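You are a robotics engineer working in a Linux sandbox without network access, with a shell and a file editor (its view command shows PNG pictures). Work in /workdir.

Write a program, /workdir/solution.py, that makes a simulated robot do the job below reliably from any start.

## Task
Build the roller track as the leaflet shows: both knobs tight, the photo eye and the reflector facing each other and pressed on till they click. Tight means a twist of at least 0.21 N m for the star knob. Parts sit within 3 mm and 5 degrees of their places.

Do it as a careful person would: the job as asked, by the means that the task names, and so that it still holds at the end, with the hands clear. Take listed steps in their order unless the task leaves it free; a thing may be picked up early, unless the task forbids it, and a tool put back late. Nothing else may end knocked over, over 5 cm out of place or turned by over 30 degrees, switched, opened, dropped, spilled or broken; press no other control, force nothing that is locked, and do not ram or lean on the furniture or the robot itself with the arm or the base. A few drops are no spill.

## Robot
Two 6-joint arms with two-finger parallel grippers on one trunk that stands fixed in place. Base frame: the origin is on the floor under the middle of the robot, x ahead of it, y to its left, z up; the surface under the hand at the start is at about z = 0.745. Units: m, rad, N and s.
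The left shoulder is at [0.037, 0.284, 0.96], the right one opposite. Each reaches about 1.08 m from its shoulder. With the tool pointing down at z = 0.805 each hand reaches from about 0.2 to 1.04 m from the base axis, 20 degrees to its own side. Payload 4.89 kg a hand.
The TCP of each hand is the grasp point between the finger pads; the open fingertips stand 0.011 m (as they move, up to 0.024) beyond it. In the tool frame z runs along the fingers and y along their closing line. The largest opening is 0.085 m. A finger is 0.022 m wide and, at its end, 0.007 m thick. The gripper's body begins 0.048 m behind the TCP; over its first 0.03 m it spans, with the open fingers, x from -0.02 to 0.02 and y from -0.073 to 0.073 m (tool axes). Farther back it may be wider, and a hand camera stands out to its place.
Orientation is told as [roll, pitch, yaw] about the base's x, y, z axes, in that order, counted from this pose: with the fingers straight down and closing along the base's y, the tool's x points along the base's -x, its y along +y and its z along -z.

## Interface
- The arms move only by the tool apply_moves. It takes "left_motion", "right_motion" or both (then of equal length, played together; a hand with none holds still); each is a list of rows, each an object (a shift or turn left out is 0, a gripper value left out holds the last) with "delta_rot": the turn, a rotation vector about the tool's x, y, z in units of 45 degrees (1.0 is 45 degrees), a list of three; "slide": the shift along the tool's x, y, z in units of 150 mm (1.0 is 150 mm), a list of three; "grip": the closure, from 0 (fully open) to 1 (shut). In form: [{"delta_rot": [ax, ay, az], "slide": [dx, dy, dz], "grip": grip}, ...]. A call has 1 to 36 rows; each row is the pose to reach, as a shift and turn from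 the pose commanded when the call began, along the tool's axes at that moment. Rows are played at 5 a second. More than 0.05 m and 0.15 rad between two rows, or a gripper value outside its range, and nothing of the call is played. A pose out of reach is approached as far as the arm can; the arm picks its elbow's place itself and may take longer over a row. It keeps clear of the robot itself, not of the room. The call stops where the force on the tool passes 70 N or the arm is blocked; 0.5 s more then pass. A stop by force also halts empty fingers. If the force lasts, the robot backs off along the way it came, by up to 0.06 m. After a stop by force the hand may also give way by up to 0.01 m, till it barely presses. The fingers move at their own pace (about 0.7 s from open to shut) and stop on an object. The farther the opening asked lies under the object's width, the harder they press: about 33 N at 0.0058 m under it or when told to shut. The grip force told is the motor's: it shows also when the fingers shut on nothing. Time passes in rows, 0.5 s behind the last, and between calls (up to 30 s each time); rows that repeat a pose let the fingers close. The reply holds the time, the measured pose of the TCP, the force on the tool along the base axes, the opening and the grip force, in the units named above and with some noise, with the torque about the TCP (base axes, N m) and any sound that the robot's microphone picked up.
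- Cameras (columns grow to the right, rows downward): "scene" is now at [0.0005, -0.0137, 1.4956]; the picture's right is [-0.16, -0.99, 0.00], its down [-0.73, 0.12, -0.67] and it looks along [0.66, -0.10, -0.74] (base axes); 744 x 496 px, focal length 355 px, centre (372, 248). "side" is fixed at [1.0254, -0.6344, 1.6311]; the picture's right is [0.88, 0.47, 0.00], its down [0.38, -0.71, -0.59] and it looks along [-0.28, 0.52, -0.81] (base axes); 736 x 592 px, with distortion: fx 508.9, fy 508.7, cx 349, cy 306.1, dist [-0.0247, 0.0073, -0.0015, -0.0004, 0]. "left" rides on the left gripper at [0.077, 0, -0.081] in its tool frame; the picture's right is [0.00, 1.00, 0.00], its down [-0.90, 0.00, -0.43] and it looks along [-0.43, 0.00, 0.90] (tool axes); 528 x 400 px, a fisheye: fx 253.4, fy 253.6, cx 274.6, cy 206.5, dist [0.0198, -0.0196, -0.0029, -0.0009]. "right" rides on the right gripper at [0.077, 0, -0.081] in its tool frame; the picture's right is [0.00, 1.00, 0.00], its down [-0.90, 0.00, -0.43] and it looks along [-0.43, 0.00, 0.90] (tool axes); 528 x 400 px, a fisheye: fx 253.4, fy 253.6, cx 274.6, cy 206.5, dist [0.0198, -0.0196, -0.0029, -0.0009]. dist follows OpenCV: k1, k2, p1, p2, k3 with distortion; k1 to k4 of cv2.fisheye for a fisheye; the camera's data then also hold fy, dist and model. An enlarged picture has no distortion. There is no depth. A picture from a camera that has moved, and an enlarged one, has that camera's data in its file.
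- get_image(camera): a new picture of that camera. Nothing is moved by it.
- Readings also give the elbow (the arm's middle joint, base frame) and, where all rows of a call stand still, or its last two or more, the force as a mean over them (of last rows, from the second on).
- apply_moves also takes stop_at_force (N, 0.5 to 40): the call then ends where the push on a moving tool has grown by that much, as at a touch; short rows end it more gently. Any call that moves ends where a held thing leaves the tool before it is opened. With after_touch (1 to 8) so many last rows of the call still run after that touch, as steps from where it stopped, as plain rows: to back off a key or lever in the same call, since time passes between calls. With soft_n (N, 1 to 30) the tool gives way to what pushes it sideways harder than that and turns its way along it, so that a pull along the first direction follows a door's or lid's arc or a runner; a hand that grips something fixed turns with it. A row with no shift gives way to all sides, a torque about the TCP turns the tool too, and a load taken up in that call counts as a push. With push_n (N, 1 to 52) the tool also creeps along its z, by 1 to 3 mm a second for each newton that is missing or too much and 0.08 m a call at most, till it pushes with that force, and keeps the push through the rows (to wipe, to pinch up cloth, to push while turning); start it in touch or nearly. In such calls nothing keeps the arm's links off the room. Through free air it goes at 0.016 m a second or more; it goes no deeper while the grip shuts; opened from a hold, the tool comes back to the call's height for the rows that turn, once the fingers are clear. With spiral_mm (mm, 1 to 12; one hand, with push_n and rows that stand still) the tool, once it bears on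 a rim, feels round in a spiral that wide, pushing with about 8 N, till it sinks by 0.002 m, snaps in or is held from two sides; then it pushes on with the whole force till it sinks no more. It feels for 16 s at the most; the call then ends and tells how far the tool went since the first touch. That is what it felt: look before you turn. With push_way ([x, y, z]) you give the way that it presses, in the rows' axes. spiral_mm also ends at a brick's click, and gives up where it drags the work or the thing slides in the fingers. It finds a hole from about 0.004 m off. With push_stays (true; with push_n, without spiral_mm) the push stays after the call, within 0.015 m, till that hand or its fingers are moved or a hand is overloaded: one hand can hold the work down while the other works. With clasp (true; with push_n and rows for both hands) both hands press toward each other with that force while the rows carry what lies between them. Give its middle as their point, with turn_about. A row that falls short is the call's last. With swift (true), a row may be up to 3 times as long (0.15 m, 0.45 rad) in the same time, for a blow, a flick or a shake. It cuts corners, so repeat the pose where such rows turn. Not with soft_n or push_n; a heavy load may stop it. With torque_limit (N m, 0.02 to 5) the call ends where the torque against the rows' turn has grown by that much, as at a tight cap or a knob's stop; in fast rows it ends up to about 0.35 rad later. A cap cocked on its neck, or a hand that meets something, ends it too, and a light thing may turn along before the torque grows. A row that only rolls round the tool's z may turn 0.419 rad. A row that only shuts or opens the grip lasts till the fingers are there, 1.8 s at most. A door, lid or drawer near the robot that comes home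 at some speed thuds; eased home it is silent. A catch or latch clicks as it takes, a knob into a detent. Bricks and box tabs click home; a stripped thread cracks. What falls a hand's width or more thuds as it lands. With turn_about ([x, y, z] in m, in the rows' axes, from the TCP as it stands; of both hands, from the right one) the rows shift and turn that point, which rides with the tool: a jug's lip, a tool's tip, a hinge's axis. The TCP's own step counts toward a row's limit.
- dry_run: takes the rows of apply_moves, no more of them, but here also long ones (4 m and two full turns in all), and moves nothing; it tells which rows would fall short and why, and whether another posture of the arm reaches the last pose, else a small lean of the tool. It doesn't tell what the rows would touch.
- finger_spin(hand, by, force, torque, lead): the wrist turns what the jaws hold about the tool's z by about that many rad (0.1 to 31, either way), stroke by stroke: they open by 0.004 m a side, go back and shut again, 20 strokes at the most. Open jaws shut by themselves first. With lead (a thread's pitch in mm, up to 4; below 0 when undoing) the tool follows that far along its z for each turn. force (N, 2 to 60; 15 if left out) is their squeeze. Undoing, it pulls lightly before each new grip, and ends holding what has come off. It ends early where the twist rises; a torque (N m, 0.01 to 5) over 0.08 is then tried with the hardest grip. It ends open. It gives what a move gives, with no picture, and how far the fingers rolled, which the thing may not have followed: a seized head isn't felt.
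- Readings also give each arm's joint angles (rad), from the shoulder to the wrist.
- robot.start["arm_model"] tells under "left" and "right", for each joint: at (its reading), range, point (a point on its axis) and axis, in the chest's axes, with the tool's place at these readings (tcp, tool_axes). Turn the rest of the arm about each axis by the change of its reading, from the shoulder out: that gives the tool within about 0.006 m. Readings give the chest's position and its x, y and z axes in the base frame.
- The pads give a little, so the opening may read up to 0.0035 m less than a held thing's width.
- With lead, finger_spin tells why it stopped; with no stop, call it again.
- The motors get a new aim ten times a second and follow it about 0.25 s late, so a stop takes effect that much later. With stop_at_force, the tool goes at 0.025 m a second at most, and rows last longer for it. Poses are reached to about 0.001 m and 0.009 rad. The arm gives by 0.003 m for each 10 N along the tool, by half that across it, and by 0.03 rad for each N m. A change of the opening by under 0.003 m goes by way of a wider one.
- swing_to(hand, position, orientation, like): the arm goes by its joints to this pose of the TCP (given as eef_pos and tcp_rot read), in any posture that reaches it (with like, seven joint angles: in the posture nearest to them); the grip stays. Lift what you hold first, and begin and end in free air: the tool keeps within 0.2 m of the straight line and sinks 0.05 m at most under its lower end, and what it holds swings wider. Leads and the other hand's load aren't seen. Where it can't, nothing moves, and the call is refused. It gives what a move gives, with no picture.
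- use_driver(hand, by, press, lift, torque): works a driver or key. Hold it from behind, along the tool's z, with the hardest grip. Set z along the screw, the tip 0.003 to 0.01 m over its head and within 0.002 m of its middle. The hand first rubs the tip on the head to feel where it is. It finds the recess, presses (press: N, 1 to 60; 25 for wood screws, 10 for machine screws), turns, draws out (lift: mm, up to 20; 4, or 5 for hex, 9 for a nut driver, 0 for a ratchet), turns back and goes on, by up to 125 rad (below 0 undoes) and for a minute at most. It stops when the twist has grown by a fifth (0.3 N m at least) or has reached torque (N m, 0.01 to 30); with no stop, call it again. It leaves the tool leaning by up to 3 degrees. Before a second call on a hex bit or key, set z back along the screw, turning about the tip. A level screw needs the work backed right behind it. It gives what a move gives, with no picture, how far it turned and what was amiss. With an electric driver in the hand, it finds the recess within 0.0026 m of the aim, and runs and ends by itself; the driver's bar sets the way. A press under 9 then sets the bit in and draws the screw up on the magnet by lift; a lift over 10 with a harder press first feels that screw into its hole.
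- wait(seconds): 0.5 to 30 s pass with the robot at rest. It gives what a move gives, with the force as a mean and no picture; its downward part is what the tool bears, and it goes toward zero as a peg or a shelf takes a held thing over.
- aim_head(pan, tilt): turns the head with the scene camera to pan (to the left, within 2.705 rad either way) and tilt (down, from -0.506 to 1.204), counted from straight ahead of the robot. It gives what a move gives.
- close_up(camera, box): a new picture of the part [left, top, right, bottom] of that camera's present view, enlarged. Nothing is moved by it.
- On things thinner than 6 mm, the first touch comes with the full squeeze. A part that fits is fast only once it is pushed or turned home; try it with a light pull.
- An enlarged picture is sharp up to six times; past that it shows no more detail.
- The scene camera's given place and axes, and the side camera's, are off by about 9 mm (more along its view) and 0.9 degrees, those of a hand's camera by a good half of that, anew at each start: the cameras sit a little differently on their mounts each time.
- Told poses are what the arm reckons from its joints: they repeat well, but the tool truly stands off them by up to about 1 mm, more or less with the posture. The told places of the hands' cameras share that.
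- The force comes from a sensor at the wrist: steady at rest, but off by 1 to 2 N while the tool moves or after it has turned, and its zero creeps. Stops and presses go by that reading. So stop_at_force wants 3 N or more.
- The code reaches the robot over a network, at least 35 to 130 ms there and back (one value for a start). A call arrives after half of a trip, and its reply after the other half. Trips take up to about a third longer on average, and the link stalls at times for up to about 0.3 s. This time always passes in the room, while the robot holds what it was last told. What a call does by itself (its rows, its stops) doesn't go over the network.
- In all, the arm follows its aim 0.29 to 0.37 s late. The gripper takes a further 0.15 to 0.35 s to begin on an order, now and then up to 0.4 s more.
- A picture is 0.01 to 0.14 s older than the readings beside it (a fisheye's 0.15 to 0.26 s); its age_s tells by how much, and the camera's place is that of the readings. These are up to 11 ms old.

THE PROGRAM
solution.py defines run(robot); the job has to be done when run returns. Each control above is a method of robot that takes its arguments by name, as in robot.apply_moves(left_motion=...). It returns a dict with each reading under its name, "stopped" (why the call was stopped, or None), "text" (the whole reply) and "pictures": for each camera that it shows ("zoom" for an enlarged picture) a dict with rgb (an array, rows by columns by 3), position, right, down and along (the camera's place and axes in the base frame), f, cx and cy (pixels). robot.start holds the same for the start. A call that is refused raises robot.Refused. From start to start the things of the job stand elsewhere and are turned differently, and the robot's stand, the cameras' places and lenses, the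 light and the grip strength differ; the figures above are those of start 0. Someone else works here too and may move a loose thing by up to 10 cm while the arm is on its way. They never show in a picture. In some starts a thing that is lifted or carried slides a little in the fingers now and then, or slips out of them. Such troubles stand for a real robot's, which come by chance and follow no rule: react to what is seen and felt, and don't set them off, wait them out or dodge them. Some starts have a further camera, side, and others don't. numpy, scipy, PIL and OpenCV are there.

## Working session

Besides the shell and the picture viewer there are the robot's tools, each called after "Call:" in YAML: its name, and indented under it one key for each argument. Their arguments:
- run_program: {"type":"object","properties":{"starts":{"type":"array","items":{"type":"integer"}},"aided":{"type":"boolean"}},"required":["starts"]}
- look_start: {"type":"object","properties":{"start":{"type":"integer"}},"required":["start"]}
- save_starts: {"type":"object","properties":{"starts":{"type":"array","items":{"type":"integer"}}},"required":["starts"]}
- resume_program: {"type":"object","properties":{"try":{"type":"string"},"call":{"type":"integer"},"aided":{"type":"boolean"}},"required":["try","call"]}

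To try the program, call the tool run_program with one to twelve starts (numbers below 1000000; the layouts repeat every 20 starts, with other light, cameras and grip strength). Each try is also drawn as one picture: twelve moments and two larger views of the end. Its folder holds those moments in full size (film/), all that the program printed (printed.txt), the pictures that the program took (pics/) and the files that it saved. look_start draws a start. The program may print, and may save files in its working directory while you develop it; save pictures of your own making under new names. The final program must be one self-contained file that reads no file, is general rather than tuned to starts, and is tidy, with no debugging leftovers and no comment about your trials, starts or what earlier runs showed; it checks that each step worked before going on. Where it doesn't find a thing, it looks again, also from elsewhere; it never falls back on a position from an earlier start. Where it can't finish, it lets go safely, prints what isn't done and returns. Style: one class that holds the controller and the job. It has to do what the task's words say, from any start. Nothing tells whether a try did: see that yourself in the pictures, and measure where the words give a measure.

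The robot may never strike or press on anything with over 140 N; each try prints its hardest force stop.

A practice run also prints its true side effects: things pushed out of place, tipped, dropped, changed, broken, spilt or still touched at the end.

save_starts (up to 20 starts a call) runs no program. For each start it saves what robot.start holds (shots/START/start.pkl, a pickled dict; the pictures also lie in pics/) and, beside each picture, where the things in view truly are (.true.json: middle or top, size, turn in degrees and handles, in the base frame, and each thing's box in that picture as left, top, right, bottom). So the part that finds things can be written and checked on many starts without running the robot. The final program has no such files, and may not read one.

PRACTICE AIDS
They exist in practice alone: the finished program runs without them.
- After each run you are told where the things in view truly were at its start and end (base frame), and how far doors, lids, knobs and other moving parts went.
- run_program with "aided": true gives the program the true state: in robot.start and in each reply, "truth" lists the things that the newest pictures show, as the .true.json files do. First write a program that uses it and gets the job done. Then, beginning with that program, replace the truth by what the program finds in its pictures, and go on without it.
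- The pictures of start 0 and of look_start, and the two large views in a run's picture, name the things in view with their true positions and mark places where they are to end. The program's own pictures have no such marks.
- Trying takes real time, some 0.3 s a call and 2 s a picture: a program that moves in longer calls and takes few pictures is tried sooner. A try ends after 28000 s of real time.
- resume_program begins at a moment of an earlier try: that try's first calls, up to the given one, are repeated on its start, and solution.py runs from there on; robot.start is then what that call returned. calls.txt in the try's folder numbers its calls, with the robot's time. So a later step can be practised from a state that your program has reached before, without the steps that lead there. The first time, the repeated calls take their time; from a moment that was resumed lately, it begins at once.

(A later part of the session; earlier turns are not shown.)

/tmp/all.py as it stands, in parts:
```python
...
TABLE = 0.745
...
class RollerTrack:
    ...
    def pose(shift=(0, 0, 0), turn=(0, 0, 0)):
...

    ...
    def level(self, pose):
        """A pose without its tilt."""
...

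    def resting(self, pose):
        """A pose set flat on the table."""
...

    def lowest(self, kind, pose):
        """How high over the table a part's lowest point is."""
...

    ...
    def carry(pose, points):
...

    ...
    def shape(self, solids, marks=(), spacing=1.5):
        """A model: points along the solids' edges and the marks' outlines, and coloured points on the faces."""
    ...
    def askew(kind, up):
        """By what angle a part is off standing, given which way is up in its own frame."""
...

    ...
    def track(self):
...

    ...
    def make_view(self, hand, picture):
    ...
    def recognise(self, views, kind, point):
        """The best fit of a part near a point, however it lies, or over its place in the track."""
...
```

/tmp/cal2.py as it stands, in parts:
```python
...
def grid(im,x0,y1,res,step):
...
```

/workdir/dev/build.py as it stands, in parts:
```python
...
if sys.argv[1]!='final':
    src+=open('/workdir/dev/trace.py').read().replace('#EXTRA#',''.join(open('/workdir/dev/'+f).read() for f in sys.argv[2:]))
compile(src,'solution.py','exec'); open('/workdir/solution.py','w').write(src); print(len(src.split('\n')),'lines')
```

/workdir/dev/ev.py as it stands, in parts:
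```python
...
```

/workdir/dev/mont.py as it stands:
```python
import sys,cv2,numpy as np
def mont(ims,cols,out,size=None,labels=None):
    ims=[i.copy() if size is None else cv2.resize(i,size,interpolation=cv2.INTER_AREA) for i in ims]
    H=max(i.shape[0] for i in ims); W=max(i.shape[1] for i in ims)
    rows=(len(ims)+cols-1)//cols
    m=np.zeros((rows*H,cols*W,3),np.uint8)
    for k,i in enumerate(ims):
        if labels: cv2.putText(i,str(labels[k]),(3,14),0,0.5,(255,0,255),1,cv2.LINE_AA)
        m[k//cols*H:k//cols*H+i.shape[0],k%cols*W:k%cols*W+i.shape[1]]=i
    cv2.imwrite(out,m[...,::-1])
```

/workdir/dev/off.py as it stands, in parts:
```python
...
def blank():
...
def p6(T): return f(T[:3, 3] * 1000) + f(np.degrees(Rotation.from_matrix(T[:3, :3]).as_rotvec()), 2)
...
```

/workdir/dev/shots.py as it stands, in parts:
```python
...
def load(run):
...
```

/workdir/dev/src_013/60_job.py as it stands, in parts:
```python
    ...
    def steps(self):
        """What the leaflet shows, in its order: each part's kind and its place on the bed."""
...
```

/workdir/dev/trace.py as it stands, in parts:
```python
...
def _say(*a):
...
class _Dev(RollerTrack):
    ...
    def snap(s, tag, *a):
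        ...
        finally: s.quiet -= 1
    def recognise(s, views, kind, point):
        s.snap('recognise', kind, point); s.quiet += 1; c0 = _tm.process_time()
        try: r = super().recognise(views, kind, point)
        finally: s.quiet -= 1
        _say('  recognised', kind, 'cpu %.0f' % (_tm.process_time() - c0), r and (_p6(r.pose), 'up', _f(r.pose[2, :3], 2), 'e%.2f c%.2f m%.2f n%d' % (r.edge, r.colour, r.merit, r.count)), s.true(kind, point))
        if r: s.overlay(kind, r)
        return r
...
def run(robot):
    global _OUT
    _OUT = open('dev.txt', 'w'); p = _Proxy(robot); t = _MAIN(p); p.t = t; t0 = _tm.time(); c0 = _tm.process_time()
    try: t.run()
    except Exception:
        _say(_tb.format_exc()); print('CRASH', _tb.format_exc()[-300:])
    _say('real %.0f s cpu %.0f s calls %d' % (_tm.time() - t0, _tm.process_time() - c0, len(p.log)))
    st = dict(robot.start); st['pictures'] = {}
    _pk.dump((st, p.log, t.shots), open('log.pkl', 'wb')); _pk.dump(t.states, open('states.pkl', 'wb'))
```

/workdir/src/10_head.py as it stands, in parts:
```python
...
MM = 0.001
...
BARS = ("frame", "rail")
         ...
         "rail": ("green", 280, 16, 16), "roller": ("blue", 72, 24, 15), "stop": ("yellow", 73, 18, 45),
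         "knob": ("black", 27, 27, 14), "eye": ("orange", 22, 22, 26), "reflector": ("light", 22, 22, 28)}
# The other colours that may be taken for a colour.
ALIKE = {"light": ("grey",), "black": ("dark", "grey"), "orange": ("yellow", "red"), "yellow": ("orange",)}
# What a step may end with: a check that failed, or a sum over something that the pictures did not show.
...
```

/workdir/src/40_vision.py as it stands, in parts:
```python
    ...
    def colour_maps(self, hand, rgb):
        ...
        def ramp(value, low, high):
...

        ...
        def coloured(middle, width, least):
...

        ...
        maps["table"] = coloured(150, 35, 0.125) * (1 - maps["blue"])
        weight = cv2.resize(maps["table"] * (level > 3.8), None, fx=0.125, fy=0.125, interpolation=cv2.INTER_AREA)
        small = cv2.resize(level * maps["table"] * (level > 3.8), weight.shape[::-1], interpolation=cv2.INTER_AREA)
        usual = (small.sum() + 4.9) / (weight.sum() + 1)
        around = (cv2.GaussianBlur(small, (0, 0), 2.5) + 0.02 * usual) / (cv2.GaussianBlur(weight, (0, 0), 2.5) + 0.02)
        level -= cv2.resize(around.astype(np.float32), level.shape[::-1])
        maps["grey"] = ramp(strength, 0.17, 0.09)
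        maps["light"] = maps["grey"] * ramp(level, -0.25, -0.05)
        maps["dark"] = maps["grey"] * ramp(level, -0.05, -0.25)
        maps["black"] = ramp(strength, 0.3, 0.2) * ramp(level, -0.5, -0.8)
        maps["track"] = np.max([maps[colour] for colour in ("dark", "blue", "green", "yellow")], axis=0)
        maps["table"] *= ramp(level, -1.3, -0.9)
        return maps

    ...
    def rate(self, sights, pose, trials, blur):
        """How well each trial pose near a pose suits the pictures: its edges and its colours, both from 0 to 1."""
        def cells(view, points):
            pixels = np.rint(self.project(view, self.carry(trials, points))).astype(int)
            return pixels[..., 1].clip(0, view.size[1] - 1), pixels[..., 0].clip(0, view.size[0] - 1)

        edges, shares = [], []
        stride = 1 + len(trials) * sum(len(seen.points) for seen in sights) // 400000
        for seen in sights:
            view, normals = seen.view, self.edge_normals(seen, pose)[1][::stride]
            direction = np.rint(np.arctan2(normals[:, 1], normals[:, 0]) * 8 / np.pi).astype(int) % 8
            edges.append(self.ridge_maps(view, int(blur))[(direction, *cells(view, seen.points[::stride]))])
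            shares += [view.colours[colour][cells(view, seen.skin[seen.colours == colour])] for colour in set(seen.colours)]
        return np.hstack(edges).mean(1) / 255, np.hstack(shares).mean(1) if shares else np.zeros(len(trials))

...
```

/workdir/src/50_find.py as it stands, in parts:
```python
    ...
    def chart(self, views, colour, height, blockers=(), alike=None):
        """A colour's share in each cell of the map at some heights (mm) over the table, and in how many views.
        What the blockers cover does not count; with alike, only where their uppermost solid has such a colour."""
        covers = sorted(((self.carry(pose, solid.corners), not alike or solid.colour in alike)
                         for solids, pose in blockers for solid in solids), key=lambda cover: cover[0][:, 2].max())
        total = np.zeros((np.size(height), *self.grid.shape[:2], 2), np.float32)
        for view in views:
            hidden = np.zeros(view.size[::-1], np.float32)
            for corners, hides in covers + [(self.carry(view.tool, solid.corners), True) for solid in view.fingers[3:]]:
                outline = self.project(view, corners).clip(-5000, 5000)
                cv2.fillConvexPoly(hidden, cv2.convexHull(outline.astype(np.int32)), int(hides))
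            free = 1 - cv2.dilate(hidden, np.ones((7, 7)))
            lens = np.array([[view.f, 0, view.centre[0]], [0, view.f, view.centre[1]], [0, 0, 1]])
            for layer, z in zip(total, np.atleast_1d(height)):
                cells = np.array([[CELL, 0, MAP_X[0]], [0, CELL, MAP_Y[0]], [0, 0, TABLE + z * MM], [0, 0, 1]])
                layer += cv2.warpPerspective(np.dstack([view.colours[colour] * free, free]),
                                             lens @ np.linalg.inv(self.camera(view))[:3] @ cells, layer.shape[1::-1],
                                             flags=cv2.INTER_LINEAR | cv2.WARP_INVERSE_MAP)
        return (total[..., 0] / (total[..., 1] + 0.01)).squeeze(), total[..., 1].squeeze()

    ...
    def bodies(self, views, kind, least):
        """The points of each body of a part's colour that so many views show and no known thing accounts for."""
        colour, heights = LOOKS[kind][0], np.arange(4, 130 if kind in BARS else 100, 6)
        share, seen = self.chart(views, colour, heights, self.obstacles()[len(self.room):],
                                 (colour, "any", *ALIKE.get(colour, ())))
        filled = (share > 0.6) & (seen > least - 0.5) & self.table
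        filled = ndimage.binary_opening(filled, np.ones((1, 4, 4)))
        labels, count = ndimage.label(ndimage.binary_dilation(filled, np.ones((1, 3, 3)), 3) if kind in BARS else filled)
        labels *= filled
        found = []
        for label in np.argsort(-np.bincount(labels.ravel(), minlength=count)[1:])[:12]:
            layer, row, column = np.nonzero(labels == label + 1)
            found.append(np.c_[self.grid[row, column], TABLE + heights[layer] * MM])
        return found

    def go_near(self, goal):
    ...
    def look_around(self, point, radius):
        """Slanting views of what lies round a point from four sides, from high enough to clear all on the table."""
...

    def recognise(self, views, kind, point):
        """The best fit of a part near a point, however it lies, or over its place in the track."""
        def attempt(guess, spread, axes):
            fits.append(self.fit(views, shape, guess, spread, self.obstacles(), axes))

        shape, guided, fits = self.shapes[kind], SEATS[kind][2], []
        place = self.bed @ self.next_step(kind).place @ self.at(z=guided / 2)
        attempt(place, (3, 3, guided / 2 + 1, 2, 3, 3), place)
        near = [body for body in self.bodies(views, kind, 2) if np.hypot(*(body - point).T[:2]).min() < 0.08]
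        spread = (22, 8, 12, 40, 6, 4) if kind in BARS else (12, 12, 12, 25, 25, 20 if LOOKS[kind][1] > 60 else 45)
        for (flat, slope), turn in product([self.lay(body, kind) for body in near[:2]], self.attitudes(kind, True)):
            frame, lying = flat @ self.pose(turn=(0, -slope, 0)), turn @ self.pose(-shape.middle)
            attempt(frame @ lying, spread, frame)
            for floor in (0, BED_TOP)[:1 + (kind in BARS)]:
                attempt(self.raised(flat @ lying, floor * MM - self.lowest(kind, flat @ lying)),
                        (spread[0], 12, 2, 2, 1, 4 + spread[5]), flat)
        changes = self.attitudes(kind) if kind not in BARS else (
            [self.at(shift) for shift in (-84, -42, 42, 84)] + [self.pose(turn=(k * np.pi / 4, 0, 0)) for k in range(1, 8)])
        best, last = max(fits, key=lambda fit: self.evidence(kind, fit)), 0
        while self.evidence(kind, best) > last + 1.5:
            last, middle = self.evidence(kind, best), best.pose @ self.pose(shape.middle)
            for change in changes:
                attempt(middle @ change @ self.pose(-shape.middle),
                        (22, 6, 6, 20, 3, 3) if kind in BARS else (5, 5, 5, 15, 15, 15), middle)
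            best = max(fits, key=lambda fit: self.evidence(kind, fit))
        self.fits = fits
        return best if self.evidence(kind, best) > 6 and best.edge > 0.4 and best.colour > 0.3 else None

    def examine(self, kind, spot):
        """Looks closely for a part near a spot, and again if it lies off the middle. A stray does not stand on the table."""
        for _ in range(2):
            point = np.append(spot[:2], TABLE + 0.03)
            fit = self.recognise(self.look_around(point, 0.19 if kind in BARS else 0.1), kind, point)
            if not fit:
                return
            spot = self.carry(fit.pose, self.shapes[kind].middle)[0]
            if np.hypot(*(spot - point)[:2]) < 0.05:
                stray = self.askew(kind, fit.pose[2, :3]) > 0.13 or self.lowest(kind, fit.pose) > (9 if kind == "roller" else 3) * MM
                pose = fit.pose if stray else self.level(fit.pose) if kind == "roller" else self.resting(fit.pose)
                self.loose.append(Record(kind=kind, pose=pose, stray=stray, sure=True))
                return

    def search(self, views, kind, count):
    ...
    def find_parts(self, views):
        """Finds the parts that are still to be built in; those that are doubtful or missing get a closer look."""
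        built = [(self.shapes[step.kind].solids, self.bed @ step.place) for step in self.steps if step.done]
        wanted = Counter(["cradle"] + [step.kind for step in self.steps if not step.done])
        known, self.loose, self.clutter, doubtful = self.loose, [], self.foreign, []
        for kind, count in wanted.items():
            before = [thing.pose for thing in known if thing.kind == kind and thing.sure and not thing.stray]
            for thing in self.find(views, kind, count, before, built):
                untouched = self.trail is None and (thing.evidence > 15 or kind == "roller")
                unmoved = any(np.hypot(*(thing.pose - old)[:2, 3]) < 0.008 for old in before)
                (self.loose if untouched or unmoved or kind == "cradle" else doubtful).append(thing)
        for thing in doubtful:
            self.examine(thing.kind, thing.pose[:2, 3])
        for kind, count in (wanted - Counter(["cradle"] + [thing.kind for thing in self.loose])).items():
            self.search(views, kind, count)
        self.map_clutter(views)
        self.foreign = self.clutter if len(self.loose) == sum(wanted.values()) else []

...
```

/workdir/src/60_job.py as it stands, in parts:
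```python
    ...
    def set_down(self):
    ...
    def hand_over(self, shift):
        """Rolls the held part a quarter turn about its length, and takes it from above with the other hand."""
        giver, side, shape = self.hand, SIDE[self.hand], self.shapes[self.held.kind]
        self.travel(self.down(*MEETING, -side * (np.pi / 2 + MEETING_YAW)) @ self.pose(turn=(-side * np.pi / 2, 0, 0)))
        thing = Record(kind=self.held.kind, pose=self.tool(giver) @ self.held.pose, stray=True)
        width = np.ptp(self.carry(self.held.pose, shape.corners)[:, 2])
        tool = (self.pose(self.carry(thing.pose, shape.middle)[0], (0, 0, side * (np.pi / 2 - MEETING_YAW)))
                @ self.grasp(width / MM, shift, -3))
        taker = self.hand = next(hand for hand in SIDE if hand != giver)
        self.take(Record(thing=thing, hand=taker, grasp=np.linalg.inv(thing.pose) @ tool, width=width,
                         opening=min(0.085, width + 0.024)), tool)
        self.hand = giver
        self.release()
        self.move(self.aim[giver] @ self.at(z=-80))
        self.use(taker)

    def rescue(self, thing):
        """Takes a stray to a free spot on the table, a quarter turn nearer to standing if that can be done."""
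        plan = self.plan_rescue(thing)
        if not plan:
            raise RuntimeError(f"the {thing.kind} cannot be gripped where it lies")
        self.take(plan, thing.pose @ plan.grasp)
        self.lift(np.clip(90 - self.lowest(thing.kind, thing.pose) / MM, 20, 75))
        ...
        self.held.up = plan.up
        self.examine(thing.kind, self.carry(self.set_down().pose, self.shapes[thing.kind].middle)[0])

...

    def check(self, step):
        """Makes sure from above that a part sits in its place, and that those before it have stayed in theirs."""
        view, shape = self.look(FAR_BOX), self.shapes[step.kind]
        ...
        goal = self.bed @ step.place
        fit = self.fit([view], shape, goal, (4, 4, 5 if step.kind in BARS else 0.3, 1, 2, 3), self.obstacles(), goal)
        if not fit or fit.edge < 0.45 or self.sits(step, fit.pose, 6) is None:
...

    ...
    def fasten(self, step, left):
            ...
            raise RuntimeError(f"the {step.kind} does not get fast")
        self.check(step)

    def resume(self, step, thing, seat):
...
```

View /tmp/m.png

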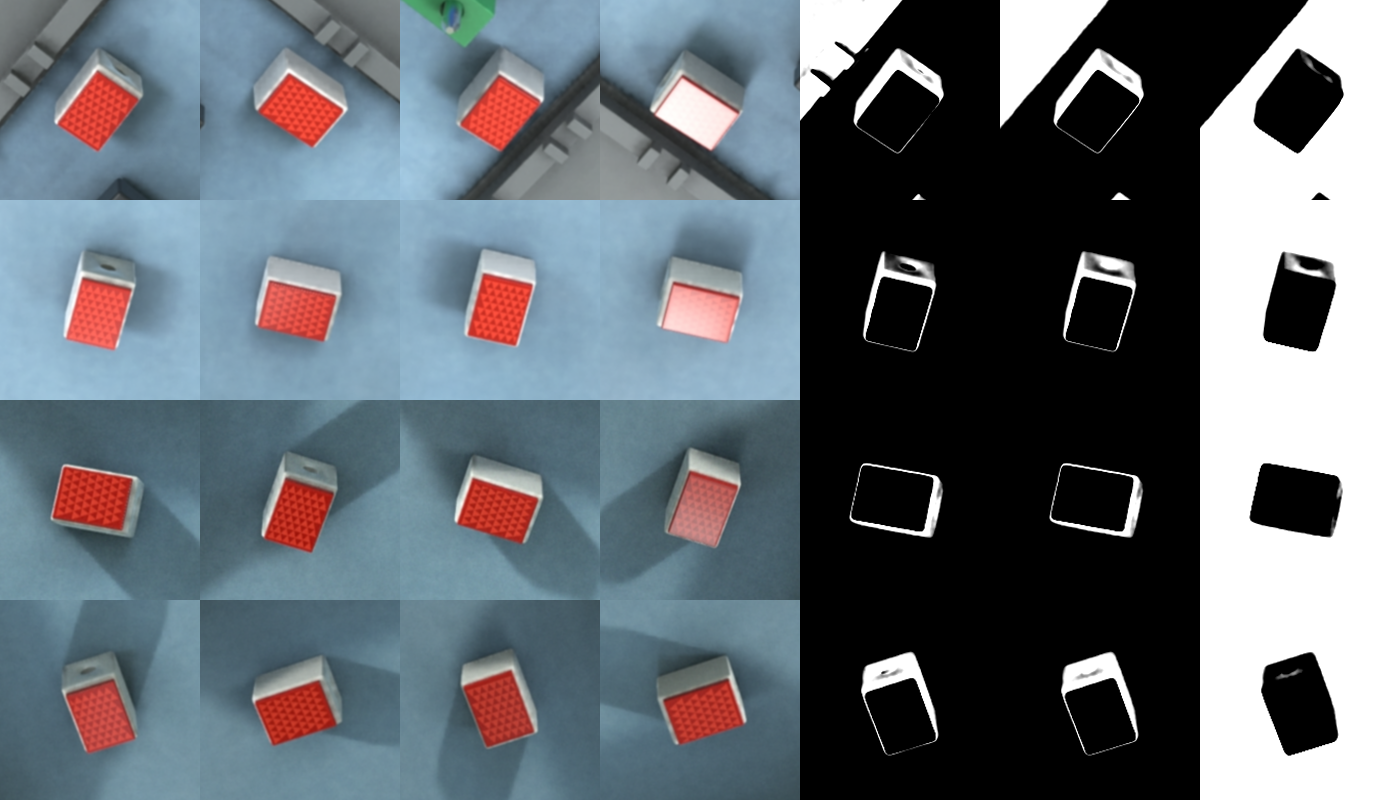

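```bash
cd /workdir && python3 dev/ev.py 019_start76 432 443 170; echo ...; python3 dev/ev.py 019_start76 538 544 170; echo ...; python3 dev/ev.py 019_start76 165 182 190; echo; echo ==== 71;  python3 dev/ev.py 019_start71 | sed -n 1,40p | cut -c1-190
```

```text
  #432 r   (672.9 -522.3 64.4) F(-0.6 0.8 -1.3) T(-0.14 -0.06 -0.02) o30.4 g0
  #433 r  {saf: 8} (672.4 -522.2 29.8) F(0.0 -0.3 0.2) T(0.04 0.01 -0.01) o30.4 g0
  #434 r   (672.4 -522.2 29.9) F(0.2 -0.1 0.2) T(0.02 0.01 -0.01) o16.0 g26
  #435 r  {saf: 10} (672.8 -522.0 59.9) F(0.7 -0.5 -0.7) T(0.05 0.13 -0.02) o16.0 g26
> insert  t=1558
  #436 r   (487.5 -81.7 132.1) F(0.5 -0.9 0.3) T(0.17 0.05 0.02) o16.0 g26
  #437 r   (487.5 -81.6 130.8) F(0.9 -1.1 1.1) T(0.18 0.12 0.02) o16.0 g26
    fit rail d(-0.4 0.2 -3.4)(-0.02 2.61 -0.29) e0.73 c0.96 m1.29 n169
    fit rail d(0.4 -0.2 -0.0)(-0.00 0.00 -0.52) e0.75 c0.95 m1.28 n127
    fit track d(-0.1 -0.1 0.4)(-0.00 -0.00 -0.09) e0.64 c0.92 m1.09 n1296
  #439 r   (441.5 -79.8 125.0) F(0.9 -1.1 0.8) T(0.18 0.11 0.01) o16.0 g26
  #440 r  {saf: 6} (441.4 -79.9 118.7) F(0.6 0.4 -1.0) T(-0.02 0.03 -0.02) o16.0 g26
> lower  t=1569
  #441 r  {saf: 4} (441.7 -79.5 82.5) F(1.4 0.2 0.4) T(0.11 0.00 -0.20) o16.0 g26 row 21 (right hand): FORCE
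< LEFT rail 0.2
  #442 r   (441.7 -79.5 82.5) F(0.1 0.3 0.2) T(-0.03 0.03 0.00) o23.9 g0
  #443 r   (441.8 -81.0 152.4) F(0.9 0.6 -1.0) T(-0.09 0.13 -0.02) o24.5 g0
> check rail t=1578
    fit track d(0.3 -0.5 0.6)(-0.02 0.01 0.13) e0.65 c0.88 m1.07 n1496
    fit rail d(-0.9 0.0 3.7)(-0.03 2.11 -0.19) e0.83 c1.00 m1.46 n188
! check RuntimeError('the rail does not sit in its place')
! advance RuntimeError('the rail does not sit in its place')
> recover t=1578
...
  #538 r  {saf: 4} (533.9 -82.1 93.0) F(0.4 0.3 0.8) T(-0.09 0.03 0.01) o16.0 g26 row 4 (right hand): FORCE
  #539 r   (534.4 -82.5 93.8) F(-1.3 0.2 0.2) T(-0.04 0.11 -0.15) o16.0 g26
  #540 r  {saf: 4} (534.3 -82.4 92.8) F(0.4 0.5 0.1) T(-0.04 0.07 -0.02) o16.0 g26 row 4 (right hand): FORCE
  #541 r   (533.2 -82.4 93.5) F(1.9 -0.1 -1.7) T(-0.03 -0.01 -0.27) o16.0 g26
  #542 r  {saf: 4} (533.0 -82.2 82.1) F(-2.2 -0.5 3.7) T(-0.25 -0.11 -0.02) o16.0 g26 row 9 (right hand): FORCE
< LEFT rail -0.7
  #543 r   (533.0 -82.2 82.1) F(-0.7 -0.3 -0.3) T(0.04 -0.10 0.01) o23.9 g0
  #544 r   (532.4 -83.3 152.4) F(-0.5 0.0 0.9) T(-0.02 -0.08 0.00) o24.5 g0
> check rail t=1890
    fit track d(0.2 -0.5 0.6)(0.01 0.05 -0.06) e0.66 c0.86 m1.08 n1387
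    fit rail d(-2.2 0.0 8.8)(-0.02 0.30 -0.06) e0.82 c1.00 m1.35 n183
! check RuntimeError('the rail does not sit in its place')
! advance RuntimeError('the rail does not sit in its place')
> recover t=1890
...
  #165 r   (701.7 -286.9 328.4) F(0.6 -1.4 2.7) T(0.30 0.07 0.02) o85.1 g0
  recognised frame cpu 36 ('(614.3 -210.4 753.4)(89.76 7.00 6.96)', 'up', '(-0.00 1.00 0.00)', 'e0.71 c1.00 m1.34 n2184') TRUE (617.0 -227.0 753.0) yaw 9.0 tilt 90
< bed (489.7 -38.8 745.0)(0.01 0.01 -92.30) ['(-1.8 4.1 -4.5)(-0.14 0.04 -0.45)', '(-3.9 3.1 -3.4)(0.06 -0.09 -0.02)'] clutter 16
<    cradle (631.3 212.0 745.0)(-0.04 -0.02 87.50)
<    roller (544.4 215.8 763.4)(-1.30 1.55 86.26)
<    roller (683.4 209.0 762.6)(-0.87 0.90 87.35)
<    roller (714.5 -80.5 758.8)(-1.03 2.52 45.37)
<    roller (444.8 206.1 758.2)(-2.57 2.12 100.33)
<    roller (849.2 255.5 758.0)(2.19 -4.02 62.16)
<    stop (783.0 -53.7 745.0)(-0.04 -0.02 64.46)
<    rail (560.5 -434.3 745.0)(0.01 0.02 173.45)
<    rail (714.7 -515.0 745.0)(-0.00 -0.00 12.03)
<    eye (760.6 78.8 745.0)(-0.02 0.01 61.65)
<    reflector (711.3 72.3 745.0)(-0.00 -0.00 120.61)
<    knob (619.2 -172.2 745.0)(0.00 0.00 24.89)
<    knob (721.7 -157.7 745.0)(0.00 0.00 19.69)
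<    frame (614.3 -210.4 753.4)(89.76 7.00 6.96) STRAY
> advance frame t=609
> rescue frame t=609
plan_rescue frame right (577.4 -233.4 768.5)(13.95 -179.43 0.06) w34 o48 c-1.08 up [0. 0. 1.] handed onward
> take   t=609
  #167 r   (578.4 -233.3 128.2) F(-0.1 0.4 0.9) T(-0.03 -0.03 0.01) o48.4 g0
  #168 r   (578.5 -233.8 103.3) F(-0.3 0.9 0.3) T(-0.11 -0.06 0.00) o48.4 g0
  #169 r   (577.9 -233.7 58.8) F(0.2 0.9 0.1) T(-0.10 0.02 0.00) o48.4 g0
  #170 r  {saf: 8} (578.2 -233.5 23.9) F(-0.4 -0.7 0.9) T(0.11 -0.07 0.00) o48.4 g0
  #171 r   (578.2 -233.4 23.9) F(-1.2 -0.6 1.4) T(0.06 -0.10 0.04) o34.0 g26
  #172 r  {saf: 10} (577.6 -233.9 98.2) F(0.1 -0.2 -4.1) T(0.01 0.16 -0.03) o34.0 g26
> hand_over 40 t=660
  #173 r   (700.5 -46.3 253.6) F(1.0 -2.2 -2.7) T(-0.13 0.17 0.39) o34.0 g26
  #174 r   (719.8 0.2 254.8) F(1.0 -2.0 -4.1) T(-0.18 -0.11 0.39) o34.0 g26
> take   t=672
  #175 l   (693.1 75.8 354.4) F(2.5 -0.3 -0.8) T(0.11 0.31 0.06) o41.9 g0
  #176 l   (693.1 75.9 354.5) F(2.1 -0.3 -0.7) T(0.11 0.26 0.06) o41.9 g0
  #177 l   (693.4 76.1 310.2) F(2.2 -0.6 -0.4) T(0.16 0.28 0.04) o41.9 g0
  #178 l  {saf: 8} (693.8 76.4 286.2) F(0.2 0.4 2.6) T(-0.01 -0.04 0.00) o41.9 g0 row 9 (left hand): FORCE
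! take RuntimeError('the fingers met something')
! hand_over RuntimeError('the fingers met something')
! rescue RuntimeError('the fingers met something')
! advance RuntimeError('the fingers met something')
> recover t=685
  #179 l   (693.1 76.9 285.3) F(0.2 0.7 0.5) T(-0.04 -0.04 0.00) o50.4 g0
  #180 l   (692.8 75.9 354.9) F(0.2 0.3 -0.3) T(-0.05 0.04 0.00) o50.0 g0
  #181 l   (399.2 779.7 405.9) F(-2.0 0.9 0.3) T(-0.25 -0.23 -0.07) o50.0 g0
  #182 l   (399.3 779.7 406.0) F(-2.2 0.7 0.7) T(-0.24 -0.27 -0.08) o50.0 g0
> set_down t=697
  spot (360.0 0.0 753.0)(69.28 -69.28 -69.28) cpu 3

==== 71
46   recognised knob cpu 7 ('(387.6 -77.9 745.3)(0.29 0.19 12.17)', 'up', '(-0.00 0.01 1.00)', 'e0.68 c0.89 m1.16 n1048') TRUE (388 -78 753) yaw 160 tilt 0
54 DROP frame carry (562.8 -173.5 879.1)(-76.29 163.00 0.02)
55 ! advance ('it slipped out of the fingers (practice)')
74 > search  frame 1 t=238
84   recognised frame cpu 37 ('(565.7 -183.7 763.3)(0.10 0.11 45.65)', 'up', '(-0.00 0.00 1.00)', 'e0.75 c0.98 m1.36 n2477') TRUE (566 -184 780) yaw 46 tilt 0
84 plan_rescue frame right (582.5 -166.6 796.4)(69.79 -165.80 -0.16) w16 o30 c0.33 up [0. 0. 1.]
90   spot (300 -120 745)(0.00 0.00 -45.00) cpu 1
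102   recognised frame cpu 25 ('(298.8 -120.9 745.4)(0.03 -0.07 135.50)', 'up', '(0.00 -0.00 1.00)', 'e0.71 c0.99 m1.34 n2485') TRUE (299 -121 762) yaw -45 tilt 0
199 ! advance ('it slipped out of the fingers')
231   recognised roller cpu 8 ('(746.6 181 759.1)(3.02 4.63 32.32)', 'up', '(-0.06 0.07 1.00)', 'e0.61 c0.87 m1.07 n898') TRUE (747 181 759) yaw 115 tilt 66
246 plan roller left (455.4 59.2 758.1)(-0.73 1.21 66.62) (32 0 15.8)(0.00 180.00 0.00) o38 c2.25 RELAY
254   spot (390 60 757.1)(-0.00 -0.00 -90.00) cpu 4
281 DROP stop over (535.8 -190.3 864.1)(-179.66 0.03 -0.17)
282 ! advance ('it slipped out of the fingers (practice)')
304 > search  stop 1 t=1016
312   recognised stop cpu 27 ('(535.4 -190.1 761.9)(-0.15 -0.08 0.41)', 'up', '(0.00 -0.00 1.00)', 'e0.65 c1.00 m1.03 n1445') TRUE (535 -190 789) yaw -89 tilt 0
312 > resume stop stop  t=1064
379 DROP knob carry (552.9 -183.1 886.9)(110.13 142.15 0.05)
380 ! advance ('it slipped out of the fingers (practice)')
403 > search  knob 1 t=1459
413   recognised knob cpu 2 None TRUE (528 -174 778) yaw 180 tilt 90
422   recognised knob cpu 1 None TRUE (528 -174 778) yaw 180 tilt 90
431   recognised knob cpu 11 ('(511.6 -114.7 785.3)(84.78 86.62 -57.65)', 'up', '(-0.92 -0.02 -0.38)', 'e0.45 c0.71 m0.80 n506') TRUE (528 -174 778) yaw 180 tilt 90
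440   recognised knob cpu 5 None TRUE (528 -174 778) yaw 180 tilt 90
449   recognised knob cpu 4 None TRUE (528 -174 778) yaw 180 tilt 90
458   recognised knob cpu 7 None TRUE (528 -174 778) yaw 180 tilt 90
458 ! advance ('no knob is found within reach')
480 > search  knob 1 t=1750
489   recognised knob cpu 4 None TRUE (528 -174 778) yaw 180 tilt 90
498   recognised knob cpu 1 None TRUE (528 -174 778) yaw 180 tilt 90
510   recognised knob cpu 4 None TRUE (528 -174 778) yaw 180 tilt 90
519   recognised knob cpu 1 None TRUE (528 -174 778) yaw 180 tilt 90
528   recognised knob cpu 1 None TRUE (528 -174 778) yaw 180 tilt 90
528 ! advance ('no knob is found within reach')
548 > search  knob 1 t=1991
557   recognised knob cpu 4 None TRUE (528 -174 778) yaw 180 tilt 90
566   recognised knob cpu 1 None TRUE (528 -174 778) yaw 180 tilt 90
577   recognised knob cpu 2 None TRUE (528 -174 778) yaw 180 tilt 90
586   recognised knob cpu 1 None TRUE (528 -174 778) yaw 180 tilt 90
595   recognised knob cpu 1 None TRUE (528 -174 778) yaw 180 tilt 90
```

```bash
cd /workdir && grep -c "> hand_over" runs/01[679]*/dev.txt | grep -v ":0"; grep -A3 "> hand_over" runs/01[679]*/dev.txt | grep "#" | cut -c1-110 | head -20; grep "! hand_over" runs/01[679]*/dev.txt
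cat > /tmp/r70.py <<'E'
exec(open('/workdir/dev/off.py').read())
import json,resource,re,faulthandler
faulthandler.dump_traceback_later(200,exit=True)
d='/workdir/runs/019_start70/'; t=blank()
def P(a,b): return t.pose(np.array(a)/1000,np.radians(b))
t.mount={'left':t.told_mount@P((6.5,.5,7.4),(.21,-.16,.43)),'right':t.told_mount@P((3.6,5.9,1.3),(.05,-.16,.08))}
t.bed=P((410.8,-104.1,745),(0,0,-7.03)); t.table=np.ones(t.grid.shape[:2],bool); t.hand='right'
for s in t.steps[:5]: s.done=True
views=[]
for n,p in ((257,(466.2,-7.3,327.7)),(259,(332.6,-67.3,327.6)),(261,(392.9,-202.3,327.5)),(263,(527.0,-141.8,327.9))):
    pic=json.load(open(d+'pics/%d_zoom.json'%n)); pic['rgb']=cv2.imread(d+'pics/%d_zoom.png'%n)[...,::-1]
    t.reading=dict(t.reading,right_eef_pos=np.array(p)/1000+(0,0,TABLE)); views.append(t.make_view('right',pic))
print('rss',resource.getrusage(0).ru_maxrss//1024)
t0=time.time(); r=t.recognise(views,'roller',np.array([.431,-.105,TABLE+.03])); print(r and p6(r.pose),time.time()-t0,'rss',resource.getrusage(0).ru_maxrss//1024,[sorted(v.ridges) for v in views])
E
OMP_NUM_THREADS=1 python3 /tmp/r70.py
```

```text
runs/017_start60/dev.txt:1
runs/017_start61/dev.txt:1
runs/017_start65/dev.txt:2
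runs/017_start67/dev.txt:1
runs/019_start68/dev.txt:1
runs/019_start69/dev.txt:1
runs/019_start76/dev.txt:2
runs/019_start79/dev.txt:3
runs/017_start60/dev.txt-  #857 r   (730.4 -58.9 255.5) F(-1.2 -1.2 1.7) T(-0.11 0.34 0.03) o18.0 g25 
runs/017_start60/dev.txt-  #858 r   (720.1 -0.2 255.2) F(-1.7 -1.9 1.8) T(-0.24 0.36 0.04) o18.0 g25 
runs/017_start61/dev.txt-  #453 l   (729.1 -18.6 253.2) F(0.6 2.8 -1.0) T(-0.14 0.20 -0.37) o52.8 g42 
runs/017_start61/dev.txt-  #454 l   (719.8 -0.3 254.7) F(1.0 3.2 -1.3) T(-0.04 0.13 -0.43) o52.8 g42 
runs/017_start65/dev.txt-  #98 l   (674.1 -18.4 254.8) F(0.6 -1.3 -6.8) T(0.43 0.11 -0.09) o34.0 g26 
runs/017_start65/dev.txt-  #99 l   (719.9 -0.7 255.1) F(0.1 -5.5 -9.3) T(-0.24 -0.77 0.41) o34.0 g26 
runs/017_start65/dev.txt-  #489 r   (720.4 -0.1 253.6) F(1.0 -7.7 0.5) T(-0.10 0.22 1.00) o18.1 g26 
runs/017_start65/dev.txt-  #490 r   (720.2 -0.1 253.7) F(1.2 -7.5 0.6) T(-0.11 0.25 0.99) o18.1 g26 
runs/017_start67/dev.txt-  #269 r   (573.8 7.2 254.4) F(3.8 8.4 -1.5) T(-0.92 0.69 -0.30) o51.8 g42 
runs/017_start67/dev.txt-  #270 r   (718.9 0.3 255.4) F(5.7 12.4 5.6) T(-0.48 1.27 -0.69) o51.8 g42 
runs/019_start68/dev.txt-  #101 r   (652.7 -68.4 253.5) F(1.2 -3.2 -4.2) T(0.50 0.34 -0.22) o34.1 g19 
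runs/019_start68/dev.txt-  #102 r   (719.9 -0.6 255.3) F(2.8 -6.7 -5.2) T(-0.09 -0.06 1.09) o34.1 g20 
runs/019_start68/dev.txt-  #103 r   (720.0 -0.6 254.8) F(2.4 -6.6 -5.5) T(-0.08 -0.10 1.07) o34.1 g20 
runs/019_start69/dev.txt-  #262 r   (707.3 -147.9 252.9) F(-0.4 0.4 1.4) T(-0.06 0.31 0.05) o18.0 g33 
runs/019_start69/dev.txt-  #263 r   (720.4 -0.6 255.5) F(-2.4 0.4 2.4) T(-0.34 0.46 -0.10) o18.0 g33 
runs/019_start76/dev.txt-  #173 r   (700.5 -46.3 253.6) F(1.0 -2.2 -2.7) T(-0.13 0.17 0.39) o34.0 g26 
runs/019_start76/dev.txt-  #174 r   (719.8 0.2 254.8) F(1.0 -2.0 -4.1) T(-0.18 -0.11 0.39) o34.0 g26 
runs/019_start76/dev.txt-  #226 l   (514.7 -54.1 251.6) F(3.2 -0.4 -4.4) T(0.23 0.36 0.43) o34.0 g26 
runs/019_start76/dev.txt-  #227 l   (720.4 -0.3 255.4) F(5.9 -0.5 -2.1) T(0.51 0.04 -0.18) o34.0 g26 
runs/019_start79/dev.txt-  #253 l   (699.5 -19.4 253.1) F(-1.0 -0.3 -2.2) T(-0.06 -0.24 0.17) o52.5 g21 
runs/019_start76/dev.txt:! hand_over RuntimeError('the fingers met something')
runs/019_start79/dev.txt:! hand_over RuntimeError('it slipped out of the fingers')
rss 195
(432.9 -107.0 790.5)(-5.02 -4.12 83.02) 7.154154062271118 rss 389 [[0, 1, 2, 4, 5], [0, 1, 2, 4, 5], [0, 1, 2, 4, 5], [0, 1, 2, 4, 5]]
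```

```bash
cd /workdir && cp -r src dev/src_019 && python3 - <<'E'
def sub(p,a,b,n=1):
    s=open(p).read(); assert s.count(a)>=1,(p,a); assert n==0 or s.count(a)==n,(p,a,s.count(a)); open(p,'w').write(s.replace(a,b))
H,V,F,J='src/10_head.py','src/40_vision.py','src/50_find.py','src/60_job.py'
sub(H,'"reflector": ("light", 22, 22, 28)}','"reflector": ("pale", 22, 22, 28)}')
sub(H,'ALIKE = {"light": ("grey",), "black": ("dark", "grey"), "orange": ("yellow", "red"), "yellow": ("orange",)}',
 'ALIKE = {"light": ("grey",), "pale": ("light", "grey", "red"), "black": ("dark", "grey"),\n         "orange": ("yellow", "red"), "yellow": ("orange",)}')
sub(V,'''        maps["dark"] = maps''','''        maps["pale"] = np.maximum(maps["light"], coloured(355, 28, 0.12))
        maps["dark"] = maps''')
sub(V,'''        maps["table"] *= ramp(level, -1.3, -0.9)
        return maps''','''        maps["table"] *= ramp(level, -1.3, -0.9)
        return {colour: share.astype(np.float16) for colour, share in maps.items()}''')
sub(V,'np.hstack(shares).mean(1) if shares','np.hstack(shares).mean(1, float) if shares')
sub(F,'''        return (total[..., 0] / (total[..., 1] + 0.01)).squeeze(), total[..., 1].squeeze()''',
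'''        for layer in total:
            layer[..., 0] /= layer[..., 1] + 0.01
        return total[..., 0].squeeze(), total[..., 1].squeeze()''')
sub(F,'''        labels, count = ndimage.label(ndimage.binary_dilation(filled, np.ones((1, 3, 3)), 3) if kind in BARS else filled)
        labels *= filled
        found = []
        for label in np.argsort(-np.bincount(labels.ravel(), minlength=count)[1:])[:12]:
            layer, row, column = np.nonzero(labels == label + 1)
            found.append(np.c_[self.grid[row, column], TABLE + heights[layer] * MM])
        return found
''','''        linked = ndimage.binary_dilation(filled, np.ones((1, 3, 3)), 3) if kind in BARS else filled
        labels, (layer, row, column) = ndimage.label(linked, output=np.uint16)[0][filled], np.nonzero(filled)
        points = np.c_[self.grid[row, column], TABLE + heights[layer] * MM]
        return [points[labels == label] for label, _ in Counter(labels.tolist()).most_common(12)]
''')
sub(F,'''    def recognise(self, views, kind, point):
        """The best fit of a part near a point, however it lies, or over its place in the track."""''',
'''    def recognise(self, views, kind, point, expected=None):
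        """The best fit of a part near a point, however it lies; tries also its place, and where it is expected."""''')
sub(F,'''        attempt(place, (3, 3, guided / 2 + 1, 2, 3, 3), place)
''','''        attempt(place, (3, 3, guided / 2 + 1, 2, 3, 3), place)
        if expected is not None:
            attempt(expected, (12, 12, 3, 3, 3, 10), None)
''')
sub(F,'''    def examine(self, kind, spot):
        """Looks closely for a part near a spot, and again if it lies off the middle. A stray does not stand on the table."""
        for _ in range(2):
            point = np.append(spot[:2], TABLE + 0.03)
            fit = self.recognise(self.look_around(point, 0.19 if kind in BARS else 0.1), kind, point)
            if not fit:
                return
            spot = self.carry(fit.pose, self.shapes[kind].middle)[0]
            if np.hypot(*(spot - point)[:2]) < 0.05:
                stray = self.askew(kind, fit.pose[2, :3]) > 0.13 or self.lowest(kind, fit.pose) > (9 if kind == "roller" else 3) * MM
                pose = fit.pose if stray else self.level(fit.pose) if kind == "roller" else self.resting(fit.pose)
                self.loose.append(Record(kind=kind, pose=pose, stray=stray, sure=True))
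                return
''','''    def examine(self, kind, spot=None, pose=None):
        """Looks closely for a part near a spot or a pose, and again if it lies off the middle of the pictures.
        A part that does not stand on the table is a stray."""
        middle = self.pose(self.shapes[kind].middle)
        for _ in range(2):
            point = np.append(spot if pose is None else (pose @ middle)[:2, 3], TABLE + 0.03)
            fit = self.recognise(self.look_around(point, 0.19 if kind in BARS else 0.1), kind, point, pose)
            if not fit:
                return
            upside_down = kind == "rail" and fit.pose[2, 2] < 0
            pose = fit.pose @ middle @ self.pose(turn=(np.pi * upside_down, 0, 0)) @ np.linalg.inv(middle)
            if np.hypot(*((pose @ middle)[:2, 3] - point[:2])) < 0.05:
                rest = 9 if kind == "roller" else 3
                stray = self.askew(kind, pose[2, :3]) > 0.13 or self.lowest(kind, pose) > rest * MM
                pose = pose if stray else self.level(pose) if kind == "roller" else self.resting(pose)
                self.loose.append(Record(kind=kind, pose=pose, stray=stray, sure=True))
                return
''')
sub(F,'self.examine(thing.kind, thing.pose[:2, 3])','self.examine(thing.kind, pose=thing.pose)')
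sub(J,'self.examine(thing.kind, self.carry(self.set_down().pose, self.shapes[thing.kind].middle)[0])','self.examine(thing.kind, pose=self.set_down().pose)')
sub(J,'min(0.085, width + 0.024)','min(0.085, width + 0.036)')
sub(J,'''    def check(self, step):
        """Makes sure from above that a part sits in its place, and that those before it have stayed in theirs."""''',
'''    def check(self, step, left):
        """Makes sure from above that a part, let go so many mm over its place, sits there, and the others in theirs."""''')
sub(J,'(4, 4, 5 if step.kind in BARS else 0.3, 1, 2, 3)','(4, 4, 5 if step.kind in BARS and left > 3 else 0.3, 1, 2, 3)')
sub(J,'        self.check(step)\n','        self.check(step, left)\n')
sub('dev/trace.py','''    def recognise(s, views, kind, point):
        s.snap('recognise', kind, point); s.quiet += 1; c0 = _tm.process_time()
        try: r = super().recognise(views, kind, point)''','''    def recognise(s, views, kind, point, expected=None):
        s.snap('recognise', kind, point, expected); s.quiet += 1; c0 = _tm.process_time()
        try: r = super().recognise(views, kind, point, expected)''')
sub('dev/trace.py',"_say('real %.0f s cpu %.0f s calls %d' % (_tm.time() - t0, _tm.process_time() - c0, len(p.log)))",
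 "import resource; _say('real %.0f s cpu %.0f s calls %d rss %d' % (_tm.time() - t0, _tm.process_time() - c0, len(p.log), resource.getrusage(0).ru_maxrss // 1024))")
E
OMP_NUM_THREADS=1 python3 /tmp/r70.py; cat dev/first.py /tmp/a2.py | head -70
(OMP_NUM_THREADS=1 timeout 550 python3 dev/recb.py reflector,eye 0 2 019 > /tmp/b0.txt 2>&1 &) ; OMP_NUM_THREADS=1 timeout 540 python3 dev/recb.py reflector,eye 1 2 019 > /tmp/b1.txt 2>&1; sort /tmp/b0.txt /tmp/b1.txt | cut -c1-150
```

```text
rss 182
(432.9 -107.0 790.5)(-5.02 -4.12 83.02) 6.891912937164307 rss 284 [[0, 1, 2, 4, 5], [0, 1, 2, 4, 5], [0, 1, 2, 4, 5], [0, 1, 2, 4, 5]]
"""first-survey bench: first(run) -> (t calibrated, views, truth)"""
exec(open('/workdir/dev/off.py').read())
INV={v:k for k,v in KIND.items()}
RUNS=[os.path.basename(d) for p in ('013','016','017') for d in sorted(glob.glob('/workdir/runs/%s_*'%p))]
class Stop(Exception): pass
def first(run):
    R=Replay(run); calls=sorted(R.pic); t=blank(); cache='/tmp/first_%s.pkl'%run
    T={}
    for l in R.log[:calls[15]]:
        for x in (l[2].get('truth') or []) if isinstance(l[2],dict) else []: T[(x['name'],tuple(np.round(x['centre'],2)))]=x
    T=list(T.values())
    if os.path.exists(cache):
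        t.mount,t.bed=pickle.load(open(cache,'rb')); views=[R.view(t,c) for c in calls[:8]]; t.map_table(views); return t,views,T
    it=iter(calls); t.look_from=lambda goal:R.view(t,next(it)); t.use=lambda h:setattr(t,'hand',h); t.hand=R.log[calls[0]-1][1]['camera']
    got=[]
    def fp(views): got.append(views); raise Stop
    t.find_parts=fp
    try: t.survey()
    except Stop: pass
    pickle.dump((t.mount,t.bed),open(cache,'wb')); del t.find_parts
    return t,got[0],T
def err(t,T,kind,pose):
    c=t.carry(pose,t.shapes[kind].middle)[0]
    return min([np.hypot(*(x["centre"]-c)[:2]) for x in T if x["name"]==INV[kind]] or [9])*1000
exec(open('/workdir/dev/first.py').read())
for run in RUNS[int(sys.argv[1])::2]:
    t,views,T=first(run); out=[]; t0=time.time()
    for kind,count in Counter(['cradle']+[s.kind for s in t.steps]).items():
        F=t.find(views,kind,count+2,[],[])
        E=[err(t,T,kind,x.pose) for x in F]
        out.append('%s %s%s'%(kind[:3],'%.0f'%min(x.evidence for x in F[:count]) if len(F)>=count and max(E[:count])<5 else 'BAD'+str([(round(x.evidence),round(e)) for x,e in zip(F,E)]),'/%.0f'%F[count].evidence if len(F)>count else ''))
    print(run[-2:],' '.join(out),'%.0fs'%(time.time()-t0),flush=True)
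19 68  405 refle near   2 OK  err   3 tilt   1/0 ev 15.1 e0.61 c0.95 m0.93 n1209 low-0.2 | 2nd 14.2 35s
19 69  445 eye near   1 OK  err   2 tilt   1/0 ev 19.7 e0.77 c0.91 m1.12 n1004 low71.5 | 2nd 15.2 22s
19 73  447 refle near   0 OK  err   1 tilt   2/0 ev 15.4 e0.62 c0.92 m0.95 n1189 low-1.6 | 2nd 14.4 41s
19 73  487 refle near  39 OK  err   2 tilt  91/90 ev 16.4 e0.61 c0.70 m0.94 n1387 low-2.3 | 2nd 0.8 49s
19 73  523 refle near 415 no  err 408 tilt  91/90 ev  3.3 e0.83 c1.00 m1.53 n116 low5.6 | 2nd 3.3 27s
19 73  555 refle near  45 OK  err   1 tilt  91/90 ev 18.8 e0.64 c0.92 m1.00 n1387 low-1.5 | 2nd 2.6 45s
19 73  573 refle near  39 OK  err   2 tilt  91/90 ev 16.8 e0.63 c0.70 m0.95 n1387 low-2.3 | 2nd 0.8 44s
19 73  625 refle near  39 OK  err   1 tilt  92/90 ev 17.0 e0.63 c0.71 m0.95 n1407 low-2.0 | 2nd 0.9 45s
19 73  644 refle near   1 OK  err   1 tilt  89/90 ev 19.2 e0.65 c0.76 m1.01 n1435 low-1.9 | 2nd 1.0 39s
19 73  671 refle near   0 OK  err   1 tilt  91/90 ev 19.9 e0.66 c0.91 m1.03 n1434 low-0.4 | 2nd 3.9 39s
19 73  691 refle near 501 no  err 568 tilt   7/90 ev  3.5 e0.87 c0.80 m1.39 n177 low0.5 | 2nd 3.4 25s
19 73  741 refle near   0 OK  err   1 tilt  89/90 ev 17.3 e0.65 c0.75 m0.96 n1436 low-1.5 | 2nd 2.6 35s
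19 73  777 refle near 488 no  err 584 tilt  90/90 ev  3.3 e0.86 c1.00 m1.53 n116 low-2.8 | 2nd 3.3 24s
19 73  806 refle near 799 no  err 801 tilt  90/90 ev  3.5 e0.32 c0.70 m0.61 n973 low1.1 | 2nd 1.4 28s
19 73  816 refle near   0 OK  err   1 tilt  89/90 ev 18.3 e0.63 c0.78 m0.98 n1435 low-2.1 | 2nd 1.5 34s
19 73  834 refle near 460 no  err 448 tilt  90/90 ev  3.5 e0.57 c0.89 m0.94 n711 low-1.3 | 2nd 2.7 20s
19 74  439 eye near   2 OK  err   1 tilt   2/0 ev 11.7 e0.58 c0.70 m0.85 n1100 low-0.4 | 2nd 9.6 33s
19 76  672 refle near   1 OK  err   1 tilt 179/180 ev 21.3 e0.69 c0.94 m1.10 n1275 low-1.3 | 2nd 20.9 47s
19 76  691 refle near   4 OK  err   1 tilt  90/90 ev 21.3 e0.68 c0.89 m1.06 n1462 low0.1 | 2nd 6.4 39s
19 76  721 refle near  21 OK  err   1 tilt  87/90 ev 19.0 e0.66 c0.96 m1.00 n1433 low-0.2 | 2nd 1.1 40s
```

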